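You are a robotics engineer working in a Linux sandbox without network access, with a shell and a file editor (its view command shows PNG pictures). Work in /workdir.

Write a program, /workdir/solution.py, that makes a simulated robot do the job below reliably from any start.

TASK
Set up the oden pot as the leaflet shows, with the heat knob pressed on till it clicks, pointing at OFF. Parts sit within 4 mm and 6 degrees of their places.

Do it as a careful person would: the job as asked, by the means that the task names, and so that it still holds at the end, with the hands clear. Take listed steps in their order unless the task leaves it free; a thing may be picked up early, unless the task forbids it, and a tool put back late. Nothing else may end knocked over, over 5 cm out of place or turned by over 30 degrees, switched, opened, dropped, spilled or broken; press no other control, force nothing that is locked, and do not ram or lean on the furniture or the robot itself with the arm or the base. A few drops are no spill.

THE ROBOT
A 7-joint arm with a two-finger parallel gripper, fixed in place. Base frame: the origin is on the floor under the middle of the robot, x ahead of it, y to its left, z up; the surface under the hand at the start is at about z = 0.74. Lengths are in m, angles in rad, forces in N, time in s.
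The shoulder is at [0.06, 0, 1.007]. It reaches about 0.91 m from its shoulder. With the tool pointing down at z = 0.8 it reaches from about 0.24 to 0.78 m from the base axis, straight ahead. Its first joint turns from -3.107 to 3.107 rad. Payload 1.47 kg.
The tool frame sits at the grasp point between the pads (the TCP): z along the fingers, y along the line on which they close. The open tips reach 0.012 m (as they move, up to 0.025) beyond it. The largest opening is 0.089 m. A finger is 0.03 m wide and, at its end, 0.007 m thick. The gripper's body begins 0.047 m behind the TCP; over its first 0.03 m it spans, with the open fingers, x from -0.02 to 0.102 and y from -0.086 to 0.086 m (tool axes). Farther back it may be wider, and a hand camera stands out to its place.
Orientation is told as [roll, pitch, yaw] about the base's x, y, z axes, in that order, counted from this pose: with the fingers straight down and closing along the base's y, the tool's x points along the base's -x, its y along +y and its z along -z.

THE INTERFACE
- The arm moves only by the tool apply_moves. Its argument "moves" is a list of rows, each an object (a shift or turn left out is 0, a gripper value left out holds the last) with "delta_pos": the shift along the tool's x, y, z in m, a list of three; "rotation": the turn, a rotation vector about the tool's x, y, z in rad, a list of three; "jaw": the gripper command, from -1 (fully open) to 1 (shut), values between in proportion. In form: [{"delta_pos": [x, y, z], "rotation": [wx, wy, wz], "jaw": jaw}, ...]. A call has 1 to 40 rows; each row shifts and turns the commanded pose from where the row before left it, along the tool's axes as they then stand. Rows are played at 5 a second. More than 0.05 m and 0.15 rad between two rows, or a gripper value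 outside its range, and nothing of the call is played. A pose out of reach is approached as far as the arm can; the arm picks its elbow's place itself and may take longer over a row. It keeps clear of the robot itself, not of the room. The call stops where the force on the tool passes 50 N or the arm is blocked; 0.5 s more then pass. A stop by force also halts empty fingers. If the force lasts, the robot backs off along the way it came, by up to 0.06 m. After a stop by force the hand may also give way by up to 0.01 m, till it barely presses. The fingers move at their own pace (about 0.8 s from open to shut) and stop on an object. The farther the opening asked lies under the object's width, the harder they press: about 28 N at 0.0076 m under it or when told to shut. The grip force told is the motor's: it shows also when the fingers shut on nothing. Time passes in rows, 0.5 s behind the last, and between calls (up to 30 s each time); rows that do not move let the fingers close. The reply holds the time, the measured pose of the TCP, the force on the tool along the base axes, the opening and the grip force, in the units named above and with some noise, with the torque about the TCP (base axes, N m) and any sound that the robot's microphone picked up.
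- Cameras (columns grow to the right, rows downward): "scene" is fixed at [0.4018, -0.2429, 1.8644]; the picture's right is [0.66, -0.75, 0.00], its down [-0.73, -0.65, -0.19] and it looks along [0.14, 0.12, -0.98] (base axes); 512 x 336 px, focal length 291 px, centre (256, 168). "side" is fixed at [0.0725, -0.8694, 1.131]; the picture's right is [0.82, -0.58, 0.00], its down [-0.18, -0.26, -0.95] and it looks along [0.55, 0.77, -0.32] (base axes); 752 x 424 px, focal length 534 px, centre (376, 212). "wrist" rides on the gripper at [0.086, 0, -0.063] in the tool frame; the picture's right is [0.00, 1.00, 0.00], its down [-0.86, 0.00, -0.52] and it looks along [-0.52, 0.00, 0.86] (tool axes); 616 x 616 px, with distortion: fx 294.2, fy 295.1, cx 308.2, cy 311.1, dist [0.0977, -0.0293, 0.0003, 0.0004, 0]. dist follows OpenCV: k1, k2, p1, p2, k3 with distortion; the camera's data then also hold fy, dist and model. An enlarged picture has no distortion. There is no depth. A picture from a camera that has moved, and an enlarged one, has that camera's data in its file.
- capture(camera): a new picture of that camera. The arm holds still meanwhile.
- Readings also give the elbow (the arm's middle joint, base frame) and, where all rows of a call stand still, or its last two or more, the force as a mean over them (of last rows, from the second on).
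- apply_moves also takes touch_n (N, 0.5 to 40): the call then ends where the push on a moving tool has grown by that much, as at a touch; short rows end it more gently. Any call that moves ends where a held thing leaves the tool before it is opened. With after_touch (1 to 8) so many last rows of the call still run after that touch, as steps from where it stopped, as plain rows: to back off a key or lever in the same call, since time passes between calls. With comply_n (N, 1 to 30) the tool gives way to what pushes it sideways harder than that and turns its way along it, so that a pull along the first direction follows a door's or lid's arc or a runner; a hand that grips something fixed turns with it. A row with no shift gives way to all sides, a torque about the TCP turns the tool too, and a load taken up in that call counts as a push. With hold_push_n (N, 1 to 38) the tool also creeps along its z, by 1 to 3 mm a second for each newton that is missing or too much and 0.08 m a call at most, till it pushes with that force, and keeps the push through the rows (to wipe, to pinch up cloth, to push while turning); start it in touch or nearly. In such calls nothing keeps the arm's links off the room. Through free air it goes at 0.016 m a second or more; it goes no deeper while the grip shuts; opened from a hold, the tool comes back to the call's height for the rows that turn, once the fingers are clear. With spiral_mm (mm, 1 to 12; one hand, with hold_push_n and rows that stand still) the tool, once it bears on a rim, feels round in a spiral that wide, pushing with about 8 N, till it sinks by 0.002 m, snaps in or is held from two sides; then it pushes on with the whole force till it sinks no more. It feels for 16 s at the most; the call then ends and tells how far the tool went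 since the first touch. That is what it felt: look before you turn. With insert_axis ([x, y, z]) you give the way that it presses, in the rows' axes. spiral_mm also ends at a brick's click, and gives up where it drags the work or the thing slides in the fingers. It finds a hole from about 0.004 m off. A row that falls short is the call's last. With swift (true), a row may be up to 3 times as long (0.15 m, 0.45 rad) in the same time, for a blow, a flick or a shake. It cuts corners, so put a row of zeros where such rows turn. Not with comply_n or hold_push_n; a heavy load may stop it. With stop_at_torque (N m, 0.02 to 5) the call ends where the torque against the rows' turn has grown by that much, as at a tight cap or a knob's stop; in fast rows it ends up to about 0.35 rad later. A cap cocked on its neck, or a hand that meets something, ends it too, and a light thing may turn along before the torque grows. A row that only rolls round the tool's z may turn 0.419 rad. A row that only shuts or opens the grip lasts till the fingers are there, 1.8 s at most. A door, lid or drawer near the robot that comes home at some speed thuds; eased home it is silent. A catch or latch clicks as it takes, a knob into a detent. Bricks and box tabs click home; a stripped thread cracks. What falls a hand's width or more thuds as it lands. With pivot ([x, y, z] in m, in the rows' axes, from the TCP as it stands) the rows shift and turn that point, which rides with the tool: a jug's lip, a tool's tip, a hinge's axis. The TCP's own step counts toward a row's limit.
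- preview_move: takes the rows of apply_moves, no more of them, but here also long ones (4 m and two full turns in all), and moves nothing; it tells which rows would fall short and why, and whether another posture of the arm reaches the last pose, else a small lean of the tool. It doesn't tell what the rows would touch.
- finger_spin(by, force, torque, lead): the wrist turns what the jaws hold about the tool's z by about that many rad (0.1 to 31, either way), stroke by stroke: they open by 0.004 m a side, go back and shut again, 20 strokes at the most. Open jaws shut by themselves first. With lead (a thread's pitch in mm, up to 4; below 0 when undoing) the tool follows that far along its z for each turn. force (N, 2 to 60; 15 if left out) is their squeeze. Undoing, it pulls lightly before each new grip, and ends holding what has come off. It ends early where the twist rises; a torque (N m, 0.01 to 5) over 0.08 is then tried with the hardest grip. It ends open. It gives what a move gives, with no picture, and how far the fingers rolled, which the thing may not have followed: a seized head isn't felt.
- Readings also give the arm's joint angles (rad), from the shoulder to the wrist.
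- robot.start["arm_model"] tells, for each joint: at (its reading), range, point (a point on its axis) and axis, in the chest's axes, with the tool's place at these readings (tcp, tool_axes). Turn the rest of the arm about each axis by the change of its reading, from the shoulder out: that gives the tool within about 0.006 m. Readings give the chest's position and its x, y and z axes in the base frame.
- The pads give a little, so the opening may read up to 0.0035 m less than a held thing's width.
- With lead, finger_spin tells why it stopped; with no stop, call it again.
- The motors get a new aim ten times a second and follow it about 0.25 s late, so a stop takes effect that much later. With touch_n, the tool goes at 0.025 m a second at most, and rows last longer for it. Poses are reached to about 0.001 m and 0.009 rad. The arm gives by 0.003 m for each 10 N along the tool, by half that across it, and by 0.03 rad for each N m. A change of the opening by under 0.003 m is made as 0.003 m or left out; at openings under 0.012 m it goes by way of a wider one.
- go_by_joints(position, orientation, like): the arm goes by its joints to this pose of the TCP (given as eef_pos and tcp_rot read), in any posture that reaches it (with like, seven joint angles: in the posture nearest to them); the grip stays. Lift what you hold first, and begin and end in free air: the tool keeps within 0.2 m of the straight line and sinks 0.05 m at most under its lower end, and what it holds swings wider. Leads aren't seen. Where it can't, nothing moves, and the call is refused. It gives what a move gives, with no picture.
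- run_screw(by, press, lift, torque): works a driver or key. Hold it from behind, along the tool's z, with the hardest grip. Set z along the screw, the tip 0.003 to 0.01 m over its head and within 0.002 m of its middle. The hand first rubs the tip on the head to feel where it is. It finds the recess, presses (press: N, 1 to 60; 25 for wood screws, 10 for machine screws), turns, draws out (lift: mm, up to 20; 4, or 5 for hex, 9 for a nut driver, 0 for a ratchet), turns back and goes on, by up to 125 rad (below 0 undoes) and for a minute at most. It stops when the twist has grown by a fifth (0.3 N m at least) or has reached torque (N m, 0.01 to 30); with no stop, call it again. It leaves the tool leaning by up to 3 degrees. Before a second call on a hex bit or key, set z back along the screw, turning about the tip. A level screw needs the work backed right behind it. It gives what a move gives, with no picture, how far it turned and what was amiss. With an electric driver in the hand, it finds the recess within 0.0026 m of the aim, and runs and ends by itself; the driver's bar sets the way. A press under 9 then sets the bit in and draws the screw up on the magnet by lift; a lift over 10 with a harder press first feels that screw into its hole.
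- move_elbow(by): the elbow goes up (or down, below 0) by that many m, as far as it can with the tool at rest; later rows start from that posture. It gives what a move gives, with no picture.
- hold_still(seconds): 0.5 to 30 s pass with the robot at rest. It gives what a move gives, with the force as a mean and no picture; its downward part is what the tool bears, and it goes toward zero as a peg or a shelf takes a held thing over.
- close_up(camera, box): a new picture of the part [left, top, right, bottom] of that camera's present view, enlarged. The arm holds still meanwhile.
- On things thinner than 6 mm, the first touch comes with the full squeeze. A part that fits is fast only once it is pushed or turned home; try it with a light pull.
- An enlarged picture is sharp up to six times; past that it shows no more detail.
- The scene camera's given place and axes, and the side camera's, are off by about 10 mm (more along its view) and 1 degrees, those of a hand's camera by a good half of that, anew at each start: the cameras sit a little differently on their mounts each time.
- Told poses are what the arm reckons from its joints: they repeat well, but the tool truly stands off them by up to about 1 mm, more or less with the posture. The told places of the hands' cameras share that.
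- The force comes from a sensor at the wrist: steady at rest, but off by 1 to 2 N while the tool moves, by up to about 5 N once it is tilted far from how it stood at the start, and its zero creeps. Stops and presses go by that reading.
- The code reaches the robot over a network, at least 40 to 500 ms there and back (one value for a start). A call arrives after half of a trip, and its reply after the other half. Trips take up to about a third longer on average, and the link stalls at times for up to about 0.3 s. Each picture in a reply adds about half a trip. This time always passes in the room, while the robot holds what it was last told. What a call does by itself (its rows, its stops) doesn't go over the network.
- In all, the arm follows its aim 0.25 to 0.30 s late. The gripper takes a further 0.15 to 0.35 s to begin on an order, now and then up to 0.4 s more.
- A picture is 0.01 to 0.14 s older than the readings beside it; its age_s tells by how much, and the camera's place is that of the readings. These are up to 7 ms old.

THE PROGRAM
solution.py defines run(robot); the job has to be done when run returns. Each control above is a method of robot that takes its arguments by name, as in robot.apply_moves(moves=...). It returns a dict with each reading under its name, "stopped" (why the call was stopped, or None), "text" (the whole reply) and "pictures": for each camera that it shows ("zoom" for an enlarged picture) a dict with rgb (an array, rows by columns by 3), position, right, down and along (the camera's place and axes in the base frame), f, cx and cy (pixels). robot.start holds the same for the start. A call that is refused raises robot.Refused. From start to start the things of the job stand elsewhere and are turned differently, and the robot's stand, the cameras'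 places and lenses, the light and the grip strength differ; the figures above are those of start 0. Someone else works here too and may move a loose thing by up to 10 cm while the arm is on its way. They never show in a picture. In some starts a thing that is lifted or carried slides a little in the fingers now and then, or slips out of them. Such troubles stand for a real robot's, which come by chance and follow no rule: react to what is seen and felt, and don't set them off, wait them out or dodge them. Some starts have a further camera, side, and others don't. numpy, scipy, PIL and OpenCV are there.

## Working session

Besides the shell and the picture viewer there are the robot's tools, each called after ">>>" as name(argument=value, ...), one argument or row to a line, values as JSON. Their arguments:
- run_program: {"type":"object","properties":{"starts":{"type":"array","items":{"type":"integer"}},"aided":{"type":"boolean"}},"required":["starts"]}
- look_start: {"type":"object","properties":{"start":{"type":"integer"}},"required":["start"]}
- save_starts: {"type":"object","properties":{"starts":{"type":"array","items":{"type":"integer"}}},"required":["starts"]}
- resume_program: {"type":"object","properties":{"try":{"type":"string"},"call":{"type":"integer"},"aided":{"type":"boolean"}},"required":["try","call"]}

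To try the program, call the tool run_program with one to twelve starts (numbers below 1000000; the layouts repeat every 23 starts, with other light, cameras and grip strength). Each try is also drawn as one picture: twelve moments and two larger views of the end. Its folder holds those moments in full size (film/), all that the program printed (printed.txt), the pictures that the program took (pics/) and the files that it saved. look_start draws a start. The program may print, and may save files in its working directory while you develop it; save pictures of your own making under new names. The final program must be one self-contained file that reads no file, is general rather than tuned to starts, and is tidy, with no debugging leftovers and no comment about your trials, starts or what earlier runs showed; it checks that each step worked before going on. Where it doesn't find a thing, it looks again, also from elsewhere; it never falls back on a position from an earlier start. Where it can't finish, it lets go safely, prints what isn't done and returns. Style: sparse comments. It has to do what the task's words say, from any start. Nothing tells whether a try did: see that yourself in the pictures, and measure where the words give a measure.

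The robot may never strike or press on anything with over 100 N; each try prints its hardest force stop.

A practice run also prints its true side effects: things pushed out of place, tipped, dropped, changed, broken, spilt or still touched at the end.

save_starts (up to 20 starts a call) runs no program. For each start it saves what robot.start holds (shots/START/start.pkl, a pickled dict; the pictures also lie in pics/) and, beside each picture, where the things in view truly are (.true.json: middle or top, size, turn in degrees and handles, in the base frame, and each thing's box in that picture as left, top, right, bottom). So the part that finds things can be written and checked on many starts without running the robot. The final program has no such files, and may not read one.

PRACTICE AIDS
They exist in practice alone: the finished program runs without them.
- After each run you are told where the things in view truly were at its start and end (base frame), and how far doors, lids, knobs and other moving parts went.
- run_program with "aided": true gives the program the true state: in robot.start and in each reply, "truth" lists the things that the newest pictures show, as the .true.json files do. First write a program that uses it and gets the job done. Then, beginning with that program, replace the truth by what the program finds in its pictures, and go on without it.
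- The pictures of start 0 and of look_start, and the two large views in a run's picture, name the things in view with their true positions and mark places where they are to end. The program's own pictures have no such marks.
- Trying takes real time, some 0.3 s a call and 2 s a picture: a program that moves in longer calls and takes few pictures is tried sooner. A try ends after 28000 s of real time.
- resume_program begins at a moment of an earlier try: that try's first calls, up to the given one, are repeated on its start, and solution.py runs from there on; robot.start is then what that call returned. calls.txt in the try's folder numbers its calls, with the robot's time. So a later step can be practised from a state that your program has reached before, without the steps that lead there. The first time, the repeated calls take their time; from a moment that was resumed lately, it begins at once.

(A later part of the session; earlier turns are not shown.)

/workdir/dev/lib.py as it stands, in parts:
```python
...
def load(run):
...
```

```bash
cd /workdir/dev && cat src/f_find.py src/z_aid.py src/zz_run.py build.sh chk.py n.sh tr.py
```

```text
# ---------------------------------------------------------------- searching

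def shades(view):
    """Warmth, greenness and brightness of each pixel."""
    red, green, blue = np.log(view.image ** 2 + 4).transpose(2, 0, 1)
    return np.dstack([red - blue, green - (red + blue) / 2, (red + green + blue) / 3])


def table_shade(views):
    """The table is the bluest thing in sight."""
    pixels = np.vstack([shades(view)[:400:4, ::4].reshape(-1, 3) for view in views])
    return np.median(pixels[pixels[:, 0] < np.percentile(pixels[:, 0], 15) + 0.07], axis=0)


class Clues:
    """The colours and edges in a picture that the known things do not explain."""
    COARSE = 4

    def __init__(self, view, table):
        self.view = view
        shade = shades(view)
        bare = abs(shade[..., 0] - table[0]) < 0.07
        shade -= np.float32([*table[:2], np.median(shade[..., 2][bare]) if bare.mean() > 0.02 else table[2]])
        outside = ((np.maximum(np.float32(low) - shade, shade - np.float32(high)) / np.float32([0.1, 0.03, 0.25])).max(2)
                   for low, high in COLOURS.values())
        self.all_colours = np.dstack([(100 - 200 * distance.clip(0, 1)).astype(np.int8) for distance in outside])
        dx, dy = [cv2.Sobel(view.image, cv2.CV_32F, *order) * 12.5 for order in ((1, 0), (0, 1))]
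        self.all_edges = cv2.Canny(dx.astype(np.int16), dy.astype(np.int16), 16, 32, L2gradient=True) > 0
        self.course = (np.arctan2(2 * (dx * dy).sum(2), (dx * dx - dy * dy).sum(2)) / 2 + PI / 2) * BINS / PI

    def besides(self, others):
        """Sets aside what these things and the hand hide or explain."""
        view, step = self.view, self.COARSE
        columns, rows = np.meshgrid(*[np.arange(step / 2, size + step / 2, step) for size in view.size])
        rays = (np.c_[columns.ravel(), rows.ravel(), np.ones(rows.size)] @ np.linalg.inv(view.lens).T).astype(np.float32)
        self.colours, edges = self.all_colours.copy(), self.all_edges.astype(np.uint8)
        self.depth = np.where(rows > 0.92 * view.size[1], 0, np.inf)
        for thing in [None] + list(others):
            pose, solids = (thing.pose, thing.kind.solids) if thing else (view.tool, finger_solids(view.width))
            camera = (inverse(pose) @ view.camera()).astype(np.float32)
            depth = np.min([solid.distances(camera[:3, 3], rays @ camera[:3, :3].T) for solid in solids], axis=0)
            depth = cv2.erode(depth.reshape(rows.shape), np.ones((1, 1) if thing else (5, 5)))
            self.depth = np.minimum(self.depth, depth)
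            if thing and np.isfinite(depth).any():
                covered = np.isfinite(depth).repeat(step, 0).repeat(step, 1)[:view.size[1], :view.size[0]]
                for tint in set(thing.kind.tints):
                    self.colours[covered, tint] = np.minimum(self.colours[covered, tint], 0)
                shown = view.shown(thing.kind, pose, [other for other in others if other is not thing])
                ends = view.project(apply(pose, shown[:, None, :3] + np.array([[-0.003], [0.003]]) * shown[:, None, 3:6]))
                cv2.polylines(edges, list(ends.round().astype(np.int32)), False, 0, 3)
        near = [(edges > 0) & (abs(wrap(self.course - k - 0.5, BINS)) < 1.0) for k in range(BINS)]
        self.gaps = np.dstack([cv2.convertScaleAbs(cv2.distanceTransform((~mask).astype(np.uint8), cv2.DIST_L2, 3), alpha=3)
                               for mask in near])
        return self

    def locate(self, rows, poses):
        """Pixel, depth and visibility of model points, for many poses at once."""
        matrices = (self.view.matrix() @ poses).astype(np.float32)
        x, y, depth = (matrices[:, :, :3] @ rows[:, :3].T.astype(np.float32) + matrices[:, :, 3:]).transpose(1, 0, 2)
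        depth = np.maximum(depth, 0.01)
        x, y, (width, height) = x / depth, y / depth, self.view.size
        column, row = (x + 0.5).clip(0, width - 1).astype(int), (y + 0.5).clip(0, height - 1).astype(int)
        eyes = np.einsum('nji,nj->ni', poses[:, :3, :3], self.view.camera()[:3, 3] - poses[:, :3, 3])
        seen = (x > 2) & (x < width - 3) & (y > 2) & (y < height - 3) & facing(rows, eyes)
        return matrices, x, y, column, row, depth, seen & (depth < self.depth[row // self.COARSE, column // self.COARSE] + 0.004)

    def bare(self, spots):
        """Which of these points show the table."""
        *_, column, row, _, seen = self.locate(np.c_[spots, np.tile(dots([(0, 0)], 0)[0, 3:], (len(spots), 1))], np.eye(4)[None])
        return (seen & (self.colours[row, column, 0] > 50))[0]

    def colour_score(self, kind, poses):
        if not len(kind.paint):
            return np.zeros(len(poses))
        *_, column, row, _, seen = self.locate(kind.paint, poses)
        votes = self.colours[row, column, kind.tints] * seen / 100
        means = np.array([votes[:, group].sum(1) / (0.7 * seen[:, group].sum(1) + 0.3 * group.sum())
                          for tint in set(kind.tints) for group in [kind.tints == tint]])
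        return (means.mean(0) + means.min(0)) / 2

    def edge_score(self, kind, poses, slack, count):
        sketch = kind.sketch[:count]
        matrices, x, y, column, row, depth, seen = self.locate(sketch, poses)
        dx, dy, dz = (matrices[:, :, :3] @ sketch[:, 3:6].T.astype(np.float32)).transpose(1, 0, 2)
        course = np.floor(np.arctan2(dy - y * dz, dx - x * dz) * (BINS / PI)).astype(int) % BINS
        hits = np.exp(-(self.gaps[row, column, course] / (3.6 + 3 * slack * self.view.lens[0, 0] / depth)) ** 2)
        return ((hits - 0.35) * seen).sum(1) / (0.65 * (0.7 * seen.sum(1) + 0.15 * len(sketch)))


def score(kind, poses, clues, slack, count=200):
    """How well poses agree with the pictures, by colour and by so many edge points."""
    return np.concatenate([sum(0.5 * clue.colour_score(kind, part) + clue.edge_score(kind, part, slack, count) for clue in clues)
                           for part in np.array_split(poses, len(poses) * count // 200000 + 1)])


def uprights(kind, spots, yaws=None):
    """Poses on the spots, turned every way."""
    if yaws is None:
        yaws = np.arange(0, kind.period or 0.01, min(0.3, 0.016 / kind.radius))
    poses = np.tile([upright(0, 0, 0, yaw) for yaw in yaws], (len(spots), 1, 1))
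    poses[:, :3, 3] = np.repeat(spots, len(yaws), axis=0)
    return poses


def tumbled(kind, spots, yaw, relief):
    """Poses in which a thing may have come to rest over the spots."""
    def sometimes(share, spread):
        return RANDOM.normal(0, spread, count) * (RANDOM.random(count) < share)

    count, poses = len(spots), np.tile(np.eye(4, dtype=np.float32), (len(spots), 1, 1))
    roll = RANDOM.integers(0, kind.sides + 1, count) * PI / 2 + sometimes(0.5, 0.5 if kind.sides else 0.25)
    yaws = yaw + RANDOM.integers(0, 2, count) * PI + sometimes(0.8, 0.1) + sometimes(0.6, PI)
    spin = RANDOM.uniform(0, 2 * PI, count) if kind.round else RANDOM.integers(0, 1 + (kind is BASKET), count) * PI / 2
    turns = Rotation.from_euler('xyz', np.c_[roll, sometimes(0.3, 0.25), yaws]) * Rotation.from_rotvec(np.outer(spin, UP))
    poses[:, :3, :3] = turns.as_matrix()
    poses[:, :2, 3] = spots - poses[:, :2, 2] * kind.height / 2
    feelers = np.c_[kind.skin, np.ones(len(kind.skin))][RANDOM.permutation(len(kind.skin))[:100]].astype(np.float32)
    for part in np.array_split(poses, count // 3000 + 1):
        part[:, 2, 3] = -relief.gap(feelers @ part[:, :3].transpose(0, 2, 1))
    return poses


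def leaders(kind, poses, scores, count):
    """The best poses that differ from each other."""
    order = np.argsort(-scores)[:40 * count]
    marks = np.einsum('nij,mj->nmi', poses[order, :3], [[kind.radius / 2, 0, 0, 1], [0, 0, kind.height, 1]]).reshape(-1, 6)
    free, kept = np.ones(len(order), bool), []
    while free.any() and len(kept) < count:
        kept.append(free.argmax())
        free &= np.linalg.norm(marks - marks[kept[-1]], axis=1) > 0.012
    return poses[order[kept]]


def search(kind, poses, clues, pivot, loose, step, count):
    """Sifts rough poses and shakes the best ones into place. loose marks how they may move about the pivot."""
    if len(poses) > 20000:
        poses = poses[np.argsort(-score(kind, poses, clues, 1.5 * step, 40))[:20000]]
    poses = leaders(kind, poses, score(kind, poses, clues, step), count)
    sizes = np.abs(apply(inverse(pivot), kind.skin)).max(0)
    sway = loose * np.r_[1, 1, 1, 1 / np.maximum(sizes[[[1, 2], [0, 2], [0, 1]]].max(1), 0.025)]
    for slack in np.geomspace(step, 0.001, 8 if loose.sum() < 6 else 16):
        shakes = RANDOM.normal(size=(len(poses), 60, 6)) * RANDOM.uniform(0.2, 1, (len(poses), 60, 1)) * slack * sway
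        shakes[:, 0] = 0
        tries = (poses @ pivot)[:, None] @ nudges(shakes) @ inverse(pivot)
        scores = score(kind, tries.reshape(-1, 4, 4), clues, slack).reshape(-1, 60)
        poses = tries[np.arange(len(poses)), scores.argmax(1)]
    return [straight(pose) for pose in leaders(kind, poses, scores.max(1), 4)]


def nudges(steps):
    moves = np.tile(np.eye(4), steps.shape[:-1] + (1, 1))
    moves[..., :3, :3] = Rotation.from_rotvec(steps[..., 3:].reshape(-1, 3)).as_matrix().reshape(moves[..., :3, :3].shape)
    moves[..., :3, 3] = steps[..., :3]
    return moves


def rested(kind, pose, relief):
    """The pose laid level on what is under it; None if it leans, or if nothing is known to bear it."""
    up = pose[2, :3]
    ways = np.array([UP, -UP, unit(up * [1, 1, 0])] if kind.round else [*np.eye(3), *-np.eye(3)])
    way = ways[np.argmax(ways @ up)]
    if way @ up < np.cos(0.13):
        return None
    twist = unit(np.cross(way, up)) * np.arccos(min(way @ up, 1))
    pose = pose @ kind.middle @ frame(R=turn(twist)) @ inverse(kind.middle)
    points = apply(pose, np.vstack([solid.skin(0.004) for solid in kind.solids]))
    foot = points[:, 2].min()
    heights = relief.under(points[points[:, 2] < foot + 0.001])
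    heights = heights[abs(heights - foot) < 0.006]
    return shifted(pose, z=float(heights.max()) - foot) if len(heights) else None


class Match(namedtuple('Match', 'score quality pose')):
    """score sums up the views' colours and edges; quality is the share of the edges that fit exactly."""

    def merit(self):
        return min(self.score, 4 * self.quality) + 2 * self.quality


NOTHING = Match(0, 0, None)
LEVEL = np.array([0.02, 0.02, 1e-5, 1e-5, 1e-5, 0.3])
SLOTTED = np.array([0.02, 0.004, 0.0005, 0.07, 0.002, 0.02])
FREE = np.array([0.02, 0.02, 0.02, 0.3, 0.3, 0.3])


def match(kind, poses, views, others, table, spreads=LEVEL, step=0.008, count=24):
    """The best pose for a thing in the views, beginning from rough ones."""
    def fitted(pose, axes=None, freedom=spreads):
        pose, quality = fit(kind, pose, views, others, (pose @ pivot if axes is None else axes, freedom))
        return Match(score(kind, pose[None], clues, 0.0007)[0], quality, pose)

    clues, loose = [view.clues(table).besides(others) for view in views], spreads > np.repeat([0.001, 0.015], 3)
    pivot = kind.middle if loose.all() else np.eye(4)
    best = max(map(fitted, search(kind, poses, clues, pivot, loose, step, count)), key=Match.merit)
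    if best.quality < 0.8:
        near = [best.pose @ frame(sign * 0.003 * way) for way in np.eye(3)[loose[:3]] for sign in (1, -1)]
        best = max([best, *map(fitted, near)], key=Match.merit)
    if loose.all():
        if kind.sides == 2:
            best = max(best, fitted(best.pose @ kind.rolled(PI)), key=Match.merit)
        level = rested(kind, best.pose, Relief(others, 0))
        if level is not None:
            level = fitted(level, frame((level @ pivot)[:3, 3]), LEVEL)
            best = level if level.quality > best.quality - 0.06 else best
    return best


def scatter(kind, pose, reach, step=0.006):
    """Poses on a level grid round a pose, turned every way."""
    offsets = np.arange(-reach, reach + 1e-6, step)
    spots = pose[:3, 3] + [[x, y, 0] for x in offsets for y in offsets]
    return uprights(kind, spots, None if kind.period else [0.0]) @ frame(R=about_z(yaw_of(pose)))


def finger_offset(view):
    """How far the two fingers seem to lie to one side of the tool's middle."""
    half, tip, offsets = view.width / MM / 2 + 7.3, tip_reach(view.width) / MM, []
    for y in (half, -half):
        edges = stroke((15, y, tip - 14), (15, y, tip - 6), UP, UP, 1)
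        sight = Sight(view, edges[:, :3], *view.trace(edges, view.tool, 0.004))
        offsets.append(np.median(-misses(sight, view.tool)[0] / sight.planes[:, 0]))
    return np.mean(offsets)


def fit_mount(pose, wide, enlarged, table):
    """Corrects the camera's mount until all views agree about the heater. Gives the heater's match."""
    sights, spreads = [], np.r_[[0.007] * 3, [0.012] * 3]
    for view in wide:
        found = match(HEATER, scatter(HEATER, pose, 0.024, 0.012), [view], [], table, FREE * [1, 1, 1, 0.04, 0.04, 1], count=6)
        if found.quality > 0.5:
            sights += sights_of(HEATER, found.pose, [view], [], 0.001)
    if len(sights) < 3:
        return Match(0, 0, pose)
    for span in (0.1, 0.03, 0.01, 0.003):
        pose = adjust(pose, sights, pose, (pose, LEVEL), span, spreads)
    pose, quality = fit(HEATER, pose, enlarged, [], (pose, LEVEL), spans=(0.003, 0.002, 0.001, 0.001), mount_freedom=spreads)
    # This swings the line of sight onto the fingers, about a point as far off as the heater was.
    wide[0].mount += np.clip(np.median([finger_offset(view) for view in wide]), -0.0015, 0.0015) * np.array([-1.6, 0, 0, 0, 5.3, 0])
    return Match(len(sights), quality, pose)


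# ================= dev harness
import pickle, time, traceback
np.set_printoptions(precision=2, suppress=True, linewidth=200)
LOG, TRUTH, TAG, PICS = [], {}, [''], [0]
class Spy:
    def __init__(s, robot):
        s.r, s.start, s.Refused, s.n, s.last = robot, robot.start, robot.Refused, 0, None
    def __getattr__(s, name):
        def call(**k):
            r = getattr(s.r, name)(**k); s.n += 1
            e = {a: b for a, b in r.items() if a not in ('pictures', 'text')}
            e.update(n=s.n, call=name, tag=TAG[0])
            if r.get('heard') or (r.get('stopped') and 'as much as was asked' not in r['stopped']): print('   !!', s.n, name, r.get('heard'), r.get('stopped'))
            if r.get('pictures'):
                cam, p = list(r['pictures'].items())[0]
                e.update(cam=cam, pic={a: b for a, b in p.items() if a != 'rgb'}, arm=s.last)
                if name == 'capture' and 'truth' in r: TRUTH['now'] = r['truth']
                PICS[0] += 1
            if 'eef_pos' in r: s.last = {a: r[a] for a in ('eef_pos', 'tcp_rot', 'width', 'joint angles')}
            LOG.append(e)
            return r
        return call
def true_poses(kind, truth=None):
    out = []
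    for t in truth or TRUTH['now']:
        if t['name'] == kind.name:
            z = t['centre'][2] - t['size'][2] / 2
            foot = .01 * (kind in (LONG, SHORT))
            if abs(z - TABLE - foot) < .002: z = TABLE + foot
            out.append((upright(*t['centre'][:2], z, np.radians(t['yaw'])), t))
    return out
def note(what, thing, found):
    txt = '%d/%d %s: %s' % (len(LOG), PICS[0] - 1, thing.kind.name, what)
    if found is not None and found.pose is not None:
        T = found.pose; txt += ' s%.2f q%.2f' % found[:2]
        if thing.pose is not None: txt += ' moved %s' % ((T[:3, 3] - thing.pose[:3, 3]) / MM).round(1)
        seen = [t for e in LOG[-12:] if e['call'] == 'capture' for t in e.get('truth', [])] if what.startswith('find') else TRUTH.get('now', [])
        c = true_poses(thing.kind, seen) if seen else []
        if c:
            p, t = min(c, key=lambda c: np.linalg.norm(c[0][:3, 3] - T[:3, 3])); d = (apply(T, [0, 0, thing.kind.height / 2]) - t['centre']) / MM
            dy = np.degrees(wrap(yaw_of(T) - yaw_of(p), thing.kind.period or 1e-6))
            txt += ' err %s y%.1f t%.0f/%d%s' % (d.round(1), dy, np.degrees(tilt_of(T)), t['tilt'], ' <<<' * int(thing.kind is not LEAFLET and (np.abs(d).max() > (8 if what == 'find' else 3) or abs(dy) > 4)))
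    if LOG: LOG[-1].setdefault('notes', []).append((what, thing.kind.name, thing.pose, found and tuple(found)))
    print(txt)
_run = globals().get("_run", run)
def _cap(self, _c=Scene.capture):
    v = _c(self); LOG[-1].update(world=[(t.kind.name, t.pose) for t in self.things], mount=self.mount.copy(), shade=self.shade)
    if self.held: LOG[-1]['hold'] = self.grasp.hold
    return v
Scene.capture = _cap
def run(robot):
    import contextlib, io
    t0 = time.time(); c0 = time.process_time(); out = io.StringIO()
    with contextlib.redirect_stdout(out):
        try: _run(Spy(robot))
        except Exception: print('CRASH', traceback.format_exc()[-1200:])
    text = out.getvalue(); pickle.dump(LOG, open('log.pkl', 'wb')); open('dev.txt', 'w').write(text)
    import resource
    print('real %.0f cpu %.0f calls %d MB %d' % (time.time() - t0, time.process_time() - c0, len(LOG), resource.getrusage(resource.RUSAGE_SELF).ru_maxrss / 1000), *[l[:60] for l in text.split('\n') if any(k in l for k in ('CRASH', 'TROUBLE', 'not done', 'REOPENED')) and 'forced' not in l][:8], sep='; ')
cd /workdir/dev/src && cat [a-g]_*.py z_aid.py $1 zz_run.py > /workdir/solution.py && python -c "import ast;ast.parse(open('/workdir/solution.py').read())" && python -m pyflakes /workdir/solution.py 2>/dev/null | head
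import pickle,glob,sys,re,numpy as np
GOAL={'heat knob':[(119,-45,821,360)],'inner pan':[(-31,0,799,180)],'long divider':[(-31,0,796,180)],'short divider':[(5.2,0,796,-180),(-67.2,0,796,-180)],
 'tofu basket':[(41.3,-39.4,796,180)],'pierced lid':[(-87.3,0,847,360)],'plain lid':[(25.3,0,847,180)],'sake warmer':[(-103.6,39.3,830,0)],'mustard pot':[(119,42,837,0)]}
def verdict(T):
    H=[t for t in T if t['name']=='oden heater'][0]; a=np.radians(H['yaw']); R=np.array([[np.cos(a),np.sin(a)],[-np.sin(a),np.cos(a)]]); out=[]; worst=(0,''); wy=(0,''); n=0
    for t in T:
        if t['name'] in GOAL:
            n+=1; xy=R@(np.array(t['centre'][:2])-H['centre'][:2])*1000
            g=min(GOAL[t['name']],key=lambda g:np.hypot(*(xy-g[:2]))); d=np.hypot(*(xy-g[:2])); dz=t['centre'][2]*1000-g[2]
            p=abs(g[3]); dy=0 if not p else (t['yaw']-H['yaw']-90*(g[3]<0)+p/2)%p-p/2
            worst=max(worst,(round(float(d),1),t['name'])); wy=max(wy,(abs(dy),t['name']))
            if d>4 or abs(dz)>1.5 or abs(dy)>5 or t.get('tilt',0)>4: out.append('%s d%.0f z%.0f y%.0f t%d'%(t['name'],d,dz,dy,t.get('tilt',0)))
    return ('OK' if not out and n==10 else 'FAIL(%d) %s'%(n,out))+' worst %s %s'%(worst,wy)
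if __name__=='__main__':
  for d in sorted(sum([glob.glob('/workdir/runs/%s*'%a) for a in sys.argv[1:]],[])):
    L=pickle.load(open(d+'/log.pkl','rb')); txt=open(d+'/dev.txt').read()
    print(d.split('/')[-1],verdict(L[-1]['truth']) if 'truth' in L[-1] else '', 'snap' if any('snap' in str(e.get('heard')) for e in L) else 'NOSNAP', 'maxF %.0f'%max(np.linalg.norm(e['force']) for e in L if 'force' in e))
    for l in txt.split('\n'):
        if any(k in l for k in ('!!','TROUBLE','<<<','gone','spiral','fetch','true up','doubted','push ','CRASH','REOP','not done','find pot','fallen','measure free')) and 'snap' not in l and not ('find s' in l and 'q0.[6-9]' in l): print('    ',re.sub(' +',' ',l)[:150])
# short notes of a run: n.sh run [from] [to]
grep -v -E 'heater: pot s0.00 q0.[5-9]|refit s0.00 q0.[5-9]|refit s0.00 q0.00|: error |lower h|: press |confirm s0.00 q0.[6-9]|: rival|: find s[0-9.]* q0.[6-9]' /workdir/runs/$1/dev.txt | awk -F/ -v a=${2:-0} -v b=${3:-9999} '{n=$1; sub(/^ +!! /,"",n); n=n+0; if (n>=a && n<=b) print}' | sed -E 's/ +/ /g; s/s0.00 //; s/; the commanded pose is now the measured one//' | cut -c1-${4:-165}
import pickle,sys,numpy as np
from chk import GOAL
L=pickle.load(open('/workdir/runs/%s/log.pkl'%sys.argv[1],'rb')); names=sys.argv[2:]; last=None
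for e in L:
    if 'world' not in e or 'truth' not in e: continue
    T={t['name']:t for t in e['truth']}; W=e['world']
    if 'oden heater' not in T or W[0][1] is None: continue
    H=T['oden heater']; a=np.arctan2(W[0][1][1,0],W[0][1][0,0]); R=np.array([[np.cos(a),np.sin(a)],[-np.sin(a),np.cos(a)]]); s=''
    for n in names:
        n=[k for k in GOAL if n in k][0]
        if n in T:
            d=R@(np.array(T[n]['centre'][:2])-H['centre'][:2])*1000-GOAL[n][0][:2]; p=[p for m,p in W if m==n][0]
            if np.abs(d).max()<15 and p is not None: s+='%s %.1f %.1f z%.0f (bel %.1f %.1f) | '%(n[:9],*d,T[n]['centre'][2]*1000-GOAL[n][0][2],*(R@(p[:2,3]-W[0][1][:2,3])*1000-GOAL[n][0][:2]))
    if s and s!=last: print(e['n'],s,'H',H['centre'][:2],np.round((W[0][1][:2,3]-H['centre'][:2])*1000,1))
    last=s
```

```bash
cd /workdir/dev && python tr.py 030_start241 pan pierced plain | cut -c1-200; sh n.sh 030_start241 290 685
```

```text
109 inner pan -0.4 0.4 z66 (bel -0.3 -0.2) |  H [0.496, -0.081] [-0.   0.2]
118 inner pan -0.4 0.5 z0 (bel -0.4 -0.0) |  H [0.496, -0.081] [ 0.1 -0.4]
124 inner pan -0.4 0.4 z0 (bel -0.6 1.0) |  H [0.496, -0.081] [-0.2 -0.2]
146 inner pan -0.4 0.4 z0 (bel -0.2 1.1) |  H [0.496, -0.081] [0.3 0.1]
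153 inner pan -0.4 0.5 z0 (bel -0.7 1.5) |  H [0.496, -0.081] [0.1 0.2]
200 inner pan -0.2 1.6 z0 (bel -0.5 1.9) |  H [0.496, -0.081] [0.4 0.4]
206 inner pan -0.2 1.5 z0 (bel -0.7 2.8) |  H [0.496, -0.081] [-0.   0.4]
231 inner pan -0.2 1.5 z0 (bel -0.8 2.7) |  H [0.496, -0.081] [-0.6  0.7]
236 inner pan -0.2 1.5 z0 (bel -0.7 2.8) |  H [0.496, -0.081] [0.  0.8]
249 inner pan -0.2 1.5 z0 (bel -0.5 2.8) |  H [0.496, -0.081] [-0.2  0.9]
274 inner pan -0.2 1.4 z0 (bel -0.3 2.0) |  H [0.496, -0.081] [-0.   0.2]
280 inner pan -0.2 1.5 z0 (bel -0.7 2.7) |  H [0.496, -0.081] [-0.1  0.3]
296 inner pan -0.2 1.4 z0 (bel -0.7 2.4) |  H [0.496, -0.081] [0.  0.3]
333 inner pan -0.2 1.4 z0 (bel -0.7 2.4) | pierced l 0.2 1.1 z26 (bel 0.1 1.1) |  H [0.496, -0.081] [0.  0.3]
350 inner pan -1.9 -2.3 z0 (bel 0.1 2.2) | pierced l 1.3 -4.2 z0 (bel 1.3 -4.2) |  H [0.496, -0.081] [0.7 0.1]
358 inner pan -1.9 -2.4 z0 (bel -1.8 0.5) | pierced l 1.3 -4.4 z0 (bel 0.7 1.6) |  H [0.496, -0.081] [0.2 0.1]
362 inner pan -1.9 -2.4 z0 (bel -1.8 0.5) | pierced l 1.3 -4.4 z0 (bel 1.8 -4.4) |  H [0.496, -0.081] [0.2 0.1]
375 inner pan -1.9 -2.4 z0 (bel -1.8 0.5) | pierced l 1.3 -4.4 z0 (bel 1.3 -4.2) |  H [0.496, -0.081] [0.2 0.1]
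383 inner pan -1.9 -2.4 z0 (bel -1.8 0.5) | pierced l -2.0 0.2 z27 (bel -1.3 -0.2) |  H [0.496, -0.081] [0.2 0.1]
394 inner pan -1.9 -2.3 z0 (bel -0.8 -1.7) | pierced l -1.2 -0.7 z0 (bel -0.4 -1.0) |  H [0.496, -0.081] [0.7 0.3]
399 inner pan -1.9 -2.2 z0 (bel -1.8 -1.0) | pierced l -1.2 -0.3 z0 (bel -1.9 0.4) |  H [0.496, -0.081] [-0.2  0.6]
439 inner pan -1.9 -2.2 z0 (bel -1.8 -1.0) | pierced l -1.2 -0.3 z0 (bel -1.9 0.4) | plain lid -1.0 -0.3 z31 (bel -1.0 0.1) |  H [0.496, -0.081] [-0.2  0.6]
448 inner pan -1.9 -2.2 z0 (bel -1.8 -1.1) | pierced l -1.2 -0.3 z0 (bel -1.9 0.4) | plain lid -2.1 -1.1 z0 (bel -1.6 -0.6) |  H [0.496, -0.081] [-0.2  0.6]
453 inner pan -1.9 -2.2 z0 (bel -1.8 -1.1) | pierced l -1.2 -0.3 z0 (bel -1.7 0.2) | plain lid -2.1 -1.1 z0 (bel -1.9 -0.4) |  H [0.496, -0.081] [-0.4  0.6]
532 inner pan -1.9 -2.2 z0 (bel -1.8 -1.1) | pierced l -1.2 -0.3 z0 (bel -1.7 0.2) | plain lid -0.7 -4.4 z0 (bel -1.9 -0.4) |  H [0.496, -0.081] [-0.4  0.6]
635 inner pan -1.9 -2.3 z0 (bel -1.8 -1.1) | pierced l -1.2 -0.5 z0 (bel -0.6 -1.4) | plain lid -0.7 -4.4 z0 (bel -1.9 -0.4) |  H [0.496, -0.081] [ 1.  -0.5]
642 inner pan -1.9 -2.4 z0 (bel -1.8 -1.1) | pierced l -1.2 -0.9 z0 (bel -1.8 -1.4) | plain lid -0.7 -4.3 z0 (bel -1.2 -1.1) |  H [0.496, -0.081] [-0.  -0.3]
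659 inner pan -1.9 -2.5 z0 (bel -1.8 -1.1) | pierced l -1.2 -1.0 z0 (bel -1.9 -1.6) | plain lid -0.7 -4.2 z0 (bel -1.2 -3.7) |  H [0.496, -0.081] [-0.1 -0.3]
682 inner pan -1.9 -2.3 z0 (bel -1.8 -1.1) | pierced l -1.2 -0.7 z0 (bel -1.9 -1.6) | plain lid -0.7 -4.3 z0 (bel -1.2 -3.7) |  H [0.496, -0.081] [-0.1 -0.4]
685 inner pan -1.9 -2.5 z0 (bel -1.8 -1.1) | pierced l -1.2 -1.0 z0 (bel -2.0 -1.7) | plain lid -0.7 -4.2 z0 (bel -1.3 -3.8) |  H [0.496, -0.081] [ 0.  -0.5]
292/73 tofu basket: check free 0.88 q0.86 moved [ 1.9 0.3 -0.3] err [ 0.3 -0.2 0. ] y0.2 t0/0
297/75 pierced lid: measure s3.01 q0.96 moved [ 1. 0.4 -0. ] err [ 0.2 -0.6 -0. ] y-0.0 t0/0
297/75 pierced lid: fetch [ 0. 0. 1.57 17. 12. 35. 0. 0. 0. ] [ 0.57 -0.68 0.78 -0. -0. 0.18] -> [ 0.57 -0.66 0.78 0. 0. 0.66]
310/77 pierced lid: hold q0.93 moved [-0.3 -0.1 -0.1] err [-0.5 0. 0.3] y-0.2 t0/0
313/77 pierced lid: lowered h 0.5
320/79 pierced lid: measure s2.98 q0.96 moved [ 0.2 -0.5 -0.5] err [-0.2 -0. -0. ] y-0.1 t0/0
320/79 pierced lid: final [ 0. 0. 1.57 17. 12. 35. 0. 0. 0. ] [ 0.57 -0.66 0.78 -0. -0. -2.48] -> [ 0.53 -0.13 0.87 -0. 0. 0.3 ]
333/81 pierced lid: hold q0.90 moved [-0.5 -0.4 -0.4] err [-0.3 0.2 -0.1] y-0.1 t1/1
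340/81 pierced lid: lowered h 5.0
341/81 pierced lid: spiral [-3.76 4.72 -0.43] t: 610.6 eef_pos: [0.5793, -0.0619, 0.8713] tcp_rot: [-0.002, 0.012, -2.969] force: [-2.3, -6.2, 5.6] mean force: [-1.3
344/81 pierced lid: lowered h -0.8
352/84 pierced lid: check free 0.58 q0.58 moved [ 1.2 -5.7 0.8] err [ 1.8 -5.7 0. ] y-0.0 t0/0 <<<
352/84 pierced lid: true up [1.34 1.56] -0.2
358/85 pierced lid: confirm q0.32 moved [-0.9 -0.2 0.1] err [ 0.9 -5.9 0.1] y-0.0 t0/0 <<<
358/85 pierced lid: TROUBLE it has been moved
371/91 pierced lid: measure free s3.00 q0.89 moved [ 0.6 -0.2 0.2] err [ 0.3 -0.1 0.2] y-0.1 t0/0
371/91 pierced lid: final [ 0. 0. 1.57 17. 12. 35. 0. 0. 0. ] [ 0.52 -0.12 0.87 0. 0. 0.29] -> [ 0.53 -0.13 0.87 0. 0. 0.3 ]
383/93 pierced lid: hold q0.92 moved [ 0.2 -0.1 0.3] err [-0.4 0.3 -0.1] y-0.1 t0/0
389/93 pierced lid: lowered h 0.1
396/96 pierced lid: check free 0.94 q0.94 moved [ 0.8 -0.4 -0.1] err [0.7 0. 0. ] y0.0 t0/0
400/98 plain lid: measure s2.95 q0.95 moved [0.3 0.4 0. ] err [-0.4 -0.7 0. ] y0.0 t0/0
400/98 plain lid: fetch [ 0. 0. 1.57 17. 12. 35. 0. 0. 0. ] [ 0.81 -0.61 0.79 0.24 -0.44 0.51] -> [ 0.65 -0.61 0.79 0.29 -0.41 0.61]
 !! 410 apply_moves None stopped in row 8: the held thing left the tool
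410/99 plain lid: TROUBLE it slipped out of the fingers
423/102 plain lid: find fallen s4.28 q0.84 err [-0.1 -0.4 0. ] y0.1 t0/0
427/104 plain lid: measure s3.05 q0.97 moved [ 0.2 0.2 -0. ] err [ 0.1 -0.2 -0. ] y0.0 t0/0
427/104 plain lid: final [ 0. 0. 1.57 17. 12. 35. 0. 0. 0. ] [ 0.72 -0.6 0.78 0.05 -0.09 0.55] -> [ 0.42 -0.2 0.87 0.04 -0.09 0.38]
439/106 plain lid: hold q0.89 moved [-0.5 -0.3 0.4] err [-0.5 -0.3 0.2] y-0.2 t0/0
439/106 oden heater: pot q0.00 moved [0. 0. 0.] err [-0.2 0.6 0. ] y0.2 t0/0
439/106 inner pan: refit q0.45 moved [-0. 0.1 -0. ] err [-0. -0.6 0. ] y-0.1 t0/0
443/106 plain lid: lowered h -0.1
450/109 plain lid: check free 0.95 q0.95 moved [ 0.1 -0.1 0.1] err [-0.6 -0.2 0. ] y-0.5 t0/0
454/111 sake warmer: measure s1.83 q0.85 moved [ 0.2 -0.2 0. ] err [ 0. -0.1 0.5] y-0.0 t0/0
454/111 sake warmer: final [ 0. 0. nan 101. 49. 68. 0. 0. 0.] [ 0.38 -0.76 0.86 -0. 0. -0. ] -> [ 0.55 -0.18 0.89 0. 0. 0.15]
 !! 466 apply_moves thud stopped in row 7: the held thing left the tool
466/112 sake warmer: TROUBLE it slipped out of the fingers
479/115 sake warmer: find s0.02 q0.39 err [559.3 420.9 37.5] y0.0 t0/90 <<<
479/115 sake warmer: find fallen s1.47 q0.69 err [-0.5 -0.7 -0.7] y0.0 t90/90
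482/115 oden heater: unwind [ 0.6 0.28 -1.16 1.31 0.26 1.71 -0.18]
495/121 sake warmer: measure free s2.03 q0.75 moved [0.5 0.5 0.4] err [ 0.1 -0.2 -0.3] y0.0 t90/90
495/121 sake warmer: fetch [ 0. 0. nan 101. 49. 68. 0. 0. 0.] [ 0.48 -1.18 0.78 0.5 0.45 -0.84] -> [ 0.47 -1. 0.87 -0.8 -0.41 -1.1 ]
505/122 sake warmer: hold q0.87 moved [-0.5 -1. -0. ] err [ 1.7 3.6 -0.3] y-0.0 t1/4 <<<
508/122 sake warmer: lowered h 0.7
512/122 oden heater: unwind [ 0.41 0.27 -1.13 1.31 0.25 1.72 -0.17]
517/124 sake warmer: measure s1.14 q0.85 moved [-3.4 -4.8 -0.7] err [-0.2 0. 0.5] y0.0 t0/0
517/124 sake warmer: final [ 0. 0. nan 101. 49. 68. 0. 0. 0.] [ 0.48 -1.03 0.86 -0. 0. -0. ] -> [ 0.55 -0.18 0.89 0. 0. 0. ]
 !! 527 apply_moves thud stopped in row 17: the held thing left the tool
527/125 sake warmer: TROUBLE it slipped out of the fingers
538/128 sake warmer: find s0.10 q0.35 err [409.5 265. 38.5] y0.0 t0/90 <<<
538/128 sake warmer: find fallen s0.50 q0.74 err [0.4 0.1 0.6] y-0.0 t90/90
554/132 sake warmer: find s-0.38 q0.34 err [469.4 305.3 38.5] y-0.0 t0/90 <<<
554/132 sake warmer: find fallen s0.88 q0.80 err [0.3 0. 0.4] y0.0 t90/90
567/135 sake warmer: find s-0.05 q0.48 err [428.5 360.2 38.5] y0.0 t0/90 <<<
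567/135 sake warmer: find fallen s0.73 q0.82 err [-0.1 -6.3 -4.6] y0.0 t91/90 <<<
579/138 sake warmer: find s0.05 q0.28 err [-248.1 932.9 38.5] y0.0 t0/90 <<<
579/138 sake warmer: find fallen s0.93 q0.78 err [-0. -0.1 0.3] y-0.0 t90/90
592/144 sake warmer: measure free s2.09 q0.75 moved [ 0.2 -0. 0.3] err [ 0.2 -0.4 0.6] y0.0 t90/90
592/144 sake warmer: fetch [ 0. 0. nan 101. 49. 68. 0. 0. 0.] [ 0.63 -1. 0.78 0.06 -0.04 1.03] -> [ 0.6 -0.99 0.86 -1.5 0.11 1.49]
603/145 sake warmer: hold q0.74 moved [ 0. -0. -0.3] err [ 0.3 0.5 -0.5] y-0.0 t0/0
606/145 sake warmer: lowered h -0.1
612/147 sake warmer: measure s1.06 q0.87 moved [-0.4 -0.1 0.1] err [ 0. -0.3 0.5] y0.0 t0/0
612/147 sake warmer: final [ 0. 0. nan 101. 49. 68. 0. 0. 0.] [ 0.6 -1.02 0.86 -0. 0. -0. ] -> [ 0.55 -0.18 0.89 0. 0. 0.15]
625/149 sake warmer: hold q0.87 moved [-0.5 -0.6 0.1] err [-0.6 -0.2 -0.3] y-0.0 t0/0
628/149 sake warmer: lowered h 0.5
637/152 sake warmer: check free 0.89 q0.89 moved [ 0.7 -0.2 -0.5] err [ 0.6 0.2 -0. ] y-0.0 t0/0
637/152 sake warmer: true up [-2.87 -0.46] -0.0
655/156 sake warmer: check free 0.89 q0.90 moved [ 1. 1.6 -0.4] err [0.4 0.2 0. ] y0.0 t0/0
660/158 mustard pot: measure s1.40 q0.92 moved [-0.3 -0.4 0. ] err [-0. 0.3 0.5] y0.0 t0/0
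660/158 mustard pot: final [ 0. 0. nan 15. 46. 66. 0. 0. 0.] [ 0.72 -0.94 0.78 0. -0. -0.26] -> [ 0.36 -0.41 0.85 -0. 0. 0.4 ]
673/160 mustard pot: hold q0.86 moved [ 0.1 -0.2 0.6] err [-0.5 -0.2 0.1] y-0.0 t0/0
676/160 mustard pot: lowered h 0.2
684/163 mustard pot: check free 0.87 q0.89 moved [ 0.9 0.3 -0.2] err [-0. 0.5 0.5] y0.0 t0/0
```

```bash
cd /workdir/dev && awk -F/ '{n=$1; sub(/^ +!! /,"",n); n=n+0; if (n>=328 && n<=352) print}' /workdir/runs/030_start241/dev.txt | cut -c1-330; python - <<'E'
import pickle,numpy as np
L=pickle.load(open('/workdir/runs/030_start241/log.pkl','rb'))
for e in L:
    if 330<=e['n']<=348 or 455<=e['n']<=467 or 518<=e['n']<=532:
        s=''
        if 'truth' in e:
            for t in e['truth']:
                if t['name'] in('pierced lid','plain lid','inner pan','sake warmer'): s+=' %s %s y%s t%s'%(t['name'][:4],t['centre'],t['yaw'],t.get('tilt'))
        print(e['n'],e['call'],e.get('eef_pos'),e.get('force'),e.get('width'),(e.get('stopped') or '')[:20],s)
E
```

```text
333/81 pierced lid: hold s0.00 q0.90 moved [-0.5 -0.4 -0.4] err [-0.3  0.2 -0.1] y-0.1 t1/1
333/81 oden heater: pot s0.00 q0.71 moved [ 0.7 -0.2  0. ] err [0.7 0.1 0. ] y-0.0 t0/0
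333/81 inner pan: refit s0.00 q0.87 moved [-0.9  0.1 -0. ] err [ 0.4 -0.7  0. ] y-0.1 t0/0
339/81 pierced lid: lower h 5.0 f [ 0.67 -0.43  2.11]
340/81 pierced lid: lowered h 5.0
341/81 pierced lid: spiral [-3.76  4.72 -0.43] t: 610.6 eef_pos: [0.5793, -0.0619, 0.8713] tcp_rot: [-0.002, 0.012, -2.969] force: [-2.3, -6.2, 5.6] mean force: [-1.32, -0.46, 4.74] ft_torque: [-0.16, 0.08, 0.16] width: 0.0119 finger_force: 27.9 joint angles: [-0.106, 0.276, -0.014, 1.983, 0.012, 0.871, -0
344/81 pierced lid: lowered h -0.8
351/83 oden heater: pot s0.00 q0.95 moved [-0.5  0.   0. ] err [0.2 0.1 0. ] y-0.2 t0/0
351/83 inner pan: refit s0.00 q0.66 moved [ 1.6  1.9 -0. ] err [ 0.6 -2.8  0. ] y-0.2 t0/0
351/83 tofu basket: refit s0.00 q0.76 moved [0.9 2.2 0. ] err [ 1.5 -2.1  0. ] y-0.0 t0/0
351/83 tofu basket: error [0.97 0.94 0.  ] 0.2
352/84 pierced lid: check free 0.58 s0.00 q0.58 moved [ 1.2 -5.7  0.8] err [ 1.8 -5.7  0. ] y-0.0 t0/0 <<<
352/84 pierced lid: error [ 1.58  1.31 -0.  ] 0.2
352/84 pierced lid: true up [1.34 1.56] -0.2
330 apply_moves [0.5816, -0.1122, 0.9085] [0.2, 0.9, -1.0] 0.0119   inne [0.527, -0.077, 0.799] y10.0 t0 pier [0.581, -0.112, 0.884] y160.0 t1 plai [0.734, -0.467, 0.758] y-6.0 t0 sake [0.333, -0.259, 0.802] y149.0 t0
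331 apply_moves [0.5822, -0.0662, 0.8974] [-0.1, 1.0, -1.1] 0.0119   inne [0.527, -0.077, 0.799] y10.0 t0 pier [0.582, -0.067, 0.872] y-170.0 t1 plai [0.734, -0.467, 0.758] y-6.0 t0 sake [0.333, -0.259, 0.802] y149.0 t0
332 apply_moves [0.5821, -0.0663, 0.8976] [-0.1, 0.8, -1.1] 0.0119   inne [0.527, -0.077, 0.799] y10.0 t0 pier [0.582, -0.067, 0.873] y-170.0 t1 plai [0.734, -0.467, 0.758] y-6.0 t0 sake [0.333, -0.259, 0.802] y149.0 t0
333 capture None None None   inne [0.527, -0.077, 0.799] y10.0 t0 pier [0.582, -0.067, 0.873] y-170.0 t1 plai [0.734, -0.467, 0.758] y-6.0 t0 sake [0.333, -0.259, 0.802] y149.0 t0
334 apply_moves [0.5821, -0.0663, 0.8975] [-0.1, 0.9, -1.1] 0.0119   inne [0.527, -0.077, 0.799] y10.0 t0 pier [0.582, -0.067, 0.873] y-170.0 t1 plai [0.734, -0.467, 0.758] y-6.0 t0 sake [0.333, -0.259, 0.802] y149.0 t0
335 apply_moves [0.5838, -0.0666, 0.8987] [0.0, 0.6, -1.2] 0.0119   inne [0.527, -0.077, 0.799] y10.0 t0 pier [0.584, -0.067, 0.874] y-170.0 t0 plai [0.734, -0.467, 0.758] y-6.0 t0 sake [0.333, -0.259, 0.802] y149.0 t0
336 hold_still [0.5837, -0.0667, 0.8987] [0.0, 0.6, -1.2] 0.0119   inne [0.527, -0.077, 0.799] y10.0 t0 pier [0.584, -0.067, 0.874] y-170.0 t0 plai [0.734, -0.467, 0.758] y-6.0 t0 sake [0.333, -0.259, 0.802] y149.0 t0
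337 apply_moves [0.5842, -0.0671, 0.8767] [-0.1, 0.5, -1.3] 0.0119 stopped in row 4: th  inne [0.528, -0.077, 0.799] y10.0 t0 pier [0.584, -0.067, 0.852] y-170.0 t0 plai [0.734, -0.467, 0.758] y-6.0 t0 sake [0.333, -0.259, 0.802] y149.0 t0
338 apply_moves [0.5845, -0.0673, 0.8764] [0.2, 0.4, 0.5] 0.0119   inne [0.528, -0.077, 0.799] y10.0 t0 pier [0.585, -0.067, 0.852] y-170.0 t0 plai [0.734, -0.467, 0.758] y-6.0 t0 sake [0.333, -0.259, 0.802] y149.0 t0
339 hold_still [0.5844, -0.0672, 0.8763] [0.7, 0.1, 1.1] 0.0119   inne [0.527, -0.077, 0.799] y10.0 t0 pier [0.584, -0.067, 0.852] y-170.0 t1 plai [0.734, -0.467, 0.758] y-6.0 t0 sake [0.333, -0.259, 0.802] y149.0 t0
340 apply_moves [0.5832, -0.0666, 0.8761] [0.1, 0.5, -0.6] 0.0119   inne [0.527, -0.077, 0.799] y10.0 t0 pier [0.583, -0.067, 0.851] y-170.0 t0 plai [0.734, -0.467, 0.758] y-6.0 t0 sake [0.333, -0.259, 0.802] y149.0 t0
341 apply_moves [0.5793, -0.0619, 0.8713] [-2.3, -6.2, 5.6] 0.0119   inne [0.528, -0.073, 0.799] y10.0 t0 pier [0.579, -0.062, 0.847] y-170.0 t0 plai [0.734, -0.467, 0.758] y-6.0 t0 sake [0.333, -0.259, 0.802] y149.0 t0
342 apply_moves [0.5802, -0.0617, 0.8709] [-2.4, -6.0, 4.0] 0.0119   inne [0.528, -0.073, 0.799] y10.0 t0 pier [0.58, -0.062, 0.847] y-170.0 t0 plai [0.734, -0.467, 0.758] y-6.0 t0 sake [0.333, -0.259, 0.802] y149.0 t0
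343 hold_still [0.5805, -0.0617, 0.8709] [-0.5, -6.2, 2.7] 0.0119   inne [0.528, -0.073, 0.799] y10.0 t0 pier [0.58, -0.062, 0.847] y-170.0 t0 plai [0.734, -0.467, 0.758] y-6.0 t0 sake [0.333, -0.259, 0.802] y149.0 t0
344 apply_moves [0.5806, -0.0617, 0.8709] [-0.5, 0.0, 0.9] 0.0119 stopped in row 1: th  inne [0.528, -0.073, 0.799] y10.0 t0 pier [0.58, -0.062, 0.847] y-170.0 t0 plai [0.734, -0.467, 0.758] y-6.0 t0 sake [0.333, -0.259, 0.802] y149.0 t0
345 apply_moves [0.5807, -0.0617, 0.8709] [-0.1, 0.7, 0.2] 0.0353   inne [0.528, -0.073, 0.799] y10.0 t0 pier [0.58, -0.062, 0.847] y-170.0 t0 plai [0.734, -0.467, 0.758] y-6.0 t0 sake [0.333, -0.259, 0.802] y149.0 t0
346 apply_moves [0.58, -0.0618, 0.8793] [-0.2, 0.0, 0.0] 0.0353   inne [0.528, -0.073, 0.799] y10.0 t0 pier [0.58, -0.062, 0.847] y-170.0 t0 plai [0.734, -0.467, 0.758] y-6.0 t0 sake [0.333, -0.259, 0.802] y149.0 t0
347 apply_moves [0.4995, -0.1078, 1.1084] [0.2, 0.4, 0.1] 0.0353   inne [0.528, -0.073, 0.799] y10.0 t0 pier [0.58, -0.062, 0.847] y-170.0 t0 plai [0.734, -0.467, 0.758] y-6.0 t0 sake [0.333, -0.259, 0.802] y149.0 t0
348 apply_moves [0.4996, -0.1075, 1.1082] [0.2, 0.6, 0.4] 0.0353   inne [0.528, -0.073, 0.799] y10.0 t0 pier [0.58, -0.062, 0.847] y-170.0 t0 plai [0.734, -0.467, 0.758] y-6.0 t0 sake [0.333, -0.259, 0.802] y149.0 t0
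455 apply_moves [0.3071, -0.2345, 0.94] [0.5, 0.6, 0.1] 0.0683   inne [0.528, -0.073, 0.799] y10.0 t0 pier [0.583, -0.065, 0.847] y-170.0 t0 plai [0.473, -0.084, 0.847] y11.0 t0 sake [0.333, -0.259, 0.802] y149.0 t0
456 apply_moves [0.3334, -0.2598, 0.9099] [0.2, 0.5, -0.1] 0.0683   inne [0.528, -0.073, 0.799] y10.0 t0 pier [0.583, -0.065, 0.847] y-170.0 t0 plai [0.473, -0.084, 0.847] y11.0 t0 sake [0.333, -0.259, 0.802] y149.0 t0
457 apply_moves [0.3333, -0.26, 0.9102] [0.2, 0.3, -0.2] 0.0683   inne [0.528, -0.073, 0.799] y10.0 t0 pier [0.583, -0.065, 0.847] y-170.0 t0 plai [0.473, -0.084, 0.847] y11.0 t0 sake [0.333, -0.259, 0.802] y149.0 t0
458 apply_moves [0.3342, -0.2588, 0.909] [0.3, 0.7, -0.2] 0.0683   inne [0.528, -0.073, 0.799] y10.0 t0 pier [0.583, -0.065, 0.847] y-170.0 t0 plai [0.473, -0.084, 0.847] y11.0 t0 sake [0.333, -0.259, 0.802] y149.0 t0
459 apply_moves [0.3329, -0.2587, 0.91] [-0.1, 0.4, 0.0] 0.0683   inne [0.528, -0.073, 0.799] y10.0 t0 pier [0.583, -0.065, 0.847] y-170.0 t0 plai [0.473, -0.084, 0.847] y11.0 t0 sake [0.333, -0.259, 0.802] y149.0 t0
460 capture None None None   inne [0.528, -0.073, 0.799] y10.0 t0 pier [0.583, -0.065, 0.847] y-170.0 t0 plai [0.473, -0.084, 0.847] y11.0 t0 sake [0.333, -0.259, 0.802] y149.0 t0
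461 apply_moves [0.3328, -0.2587, 0.9099] [0.0, 0.4, 0.1] 0.0683   inne [0.528, -0.073, 0.799] y10.0 t0 pier [0.583, -0.065, 0.847] y-170.0 t0 plai [0.473, -0.084, 0.847] y11.0 t0 sake [0.333, -0.259, 0.802] y149.0 t0
462 apply_moves [0.3325, -0.2585, 0.8664] [0.2, 0.5, 0.1] 0.0683   inne [0.528, -0.073, 0.799] y10.0 t0 pier [0.583, -0.065, 0.847] y-170.0 t0 plai [0.473, -0.084, 0.847] y11.0 t0 sake [0.333, -0.259, 0.802] y149.0 t0
463 apply_moves [0.333, -0.2585, 0.8644] [0.5, 0.8, 0.2] 0.0683   inne [0.528, -0.073, 0.799] y10.0 t0 pier [0.583, -0.065, 0.847] y-170.0 t0 plai [0.473, -0.084, 0.847] y11.0 t0 sake [0.333, -0.259, 0.802] y149.0 t0
464 apply_moves [0.333, -0.2586, 0.8645] [0.5, 0.7, 0.2] 0.0475   inne [0.528, -0.073, 0.799] y10.0 t0 pier [0.583, -0.065, 0.847] y-170.0 t0 plai [0.473, -0.084, 0.847] y11.0 t0 sake [0.333, -0.259, 0.803] y149.0 t0
465 apply_moves [0.3322, -0.2588, 0.8799] [0.3, 0.9, -1.4] 0.0475   inne [0.528, -0.073, 0.799] y10.0 t0 pier [0.583, -0.065, 0.847] y-170.0 t0 plai [0.473, -0.084, 0.847] y11.0 t0 sake [0.333, -0.259, 0.818] y150.0 t0
466 apply_moves [0.3482, -0.2564, 1.001] [0.0, 0.6, 0.0] 0.0356 stopped in row 7: th  inne [0.528, -0.073, 0.799] y10.0 t0 pier [0.583, -0.065, 0.847] y-170.0 t0 plai [0.473, -0.084, 0.847] y11.0 t0 sake [0.27, -0.386, 0.765] y154.0 t90
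467 apply_moves [0.3482, -0.2564, 1.0011] [0.1, 0.5, -0.1] 0.0   inne [0.528, -0.073, 0.799] y10.0 t0 pier [0.583, -0.065, 0.847] y-170.0 t0 plai [0.473, -0.084, 0.847] y11.0 t0 sake [0.27, -0.386, 0.765] y154.0 t90
518 apply_moves [0.2924, -0.3779, 0.9401] [0.5, 0.4, 0.1] 0.0683   inne [0.528, -0.073, 0.799] y10.0 t0 pier [0.583, -0.065, 0.847] y-170.0 t0 plai [0.473, -0.084, 0.847] y11.0 t0 sake [0.308, -0.414, 0.802] y149.0 t0
519 apply_moves [0.3074, -0.4139, 0.9091] [0.1, 0.3, 0.3] 0.0683   inne [0.528, -0.073, 0.799] y10.0 t0 pier [0.583, -0.065, 0.847] y-170.0 t0 plai [0.473, -0.084, 0.847] y11.0 t0 sake [0.308, -0.414, 0.802] y149.0 t0
520 apply_moves [0.3074, -0.4138, 0.909] [-0.1, 0.4, 0.0] 0.0683   inne [0.528, -0.073, 0.799] y10.0 t0 pier [0.583, -0.065, 0.847] y-170.0 t0 plai [0.473, -0.084, 0.847] y11.0 t0 sake [0.308, -0.414, 0.802] y149.0 t0
521 capture None None None   inne [0.528, -0.073, 0.799] y10.0 t0 pier [0.583, -0.065, 0.847] y-170.0 t0 plai [0.473, -0.084, 0.847] y11.0 t0 sake [0.308, -0.414, 0.802] y149.0 t0
522 apply_moves [0.3074, -0.4138, 0.909] [0.1, 0.4, -0.1] 0.0683   inne [0.528, -0.073, 0.799] y10.0 t0 pier [0.583, -0.065, 0.847] y-170.0 t0 plai [0.473, -0.084, 0.847] y11.0 t0 sake [0.308, -0.414, 0.802] y149.0 t0
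523 apply_moves [0.3075, -0.4132, 0.8665] [0.4, 0.2, 0.3] 0.0683   inne [0.528, -0.073, 0.799] y10.0 t0 pier [0.583, -0.065, 0.847] y-170.0 t0 plai [0.473, -0.084, 0.847] y11.0 t0 sake [0.308, -0.414, 0.802] y149.0 t0
524 apply_moves [0.3078, -0.4136, 0.864] [0.3, 0.2, 0.0] 0.0683   inne [0.528, -0.073, 0.799] y10.0 t0 pier [0.583, -0.065, 0.847] y-170.0 t0 plai [0.473, -0.084, 0.847] y11.0 t0 sake [0.308, -0.414, 0.802] y149.0 t0
525 apply_moves [0.3078, -0.4137, 0.8644] [0.1, -0.1, 0.0] 0.0488   inne [0.528, -0.073, 0.799] y10.0 t0 pier [0.583, -0.065, 0.847] y-170.0 t0 plai [0.473, -0.084, 0.847] y11.0 t0 sake [0.308, -0.414, 0.803] y149.0 t0
526 apply_moves [0.3073, -0.4132, 0.8791] [-0.2, 0.4, -1.6] 0.0488   inne [0.528, -0.073, 0.799] y10.0 t0 pier [0.583, -0.065, 0.847] y-170.0 t0 plai [0.473, -0.084, 0.847] y11.0 t0 sake [0.307, -0.414, 0.817] y149.0 t0
527 apply_moves [0.5606, -0.1977, 0.9973] [0.1, 0.7, -0.3] 0.0281 stopped in row 17: t  inne [0.528, -0.073, 0.799] y10.0 t0 pier [0.583, -0.065, 0.847] y-170.0 t0 plai [0.471, -0.081, 0.847] y10.0 t0 sake [0.506, -0.205, 0.806] y-176.0 t30
528 apply_moves [0.5605, -0.1977, 0.9973] [0.2, 0.2, -0.1] 0.0   inne [0.528, -0.073, 0.799] y10.0 t0 pier [0.583, -0.065, 0.847] y-170.0 t0 plai [0.471, -0.081, 0.847] y10.0 t0 sake [0.45, -0.334, 0.765] y-89.0 t90
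529 apply_moves [0.5605, -0.1977, 0.9973] [0.1, 0.2, -0.1] 0.0888   inne [0.528, -0.073, 0.799] y10.0 t0 pier [0.583, -0.065, 0.847] y-170.0 t0 plai [0.471, -0.081, 0.847] y10.0 t0 sake [0.455, -0.532, 0.764] y-87.0 t90
530 apply_moves [0.5078, -0.2656, 1.0121] [0.5, 0.5, -0.3] 0.0888   inne [0.528, -0.073, 0.799] y10.0 t0 pier [0.583, -0.065, 0.847] y-170.0 t0 plai [0.471, -0.081, 0.847] y10.0 t0 sake [0.455, -0.531, 0.764] y-87.0 t90
531 apply_moves [0.5079, -0.2658, 1.012] [0.2, 0.3, -0.1] 0.0888   inne [0.528, -0.073, 0.799] y10.0 t0 pier [0.583, -0.065, 0.847] y-170.0 t0 plai [0.471, -0.081, 0.847] y10.0 t0 sake [0.455, -0.531, 0.764] y-87.0 t90
532 capture None None None   inne [0.528, -0.073, 0.799] y10.0 t0 pier [0.583, -0.065, 0.847] y-170.0 t0 plai [0.471, -0.081, 0.847] y10.0 t0 sake [0.455, -0.531, 0.764] y-87.0 t90
```

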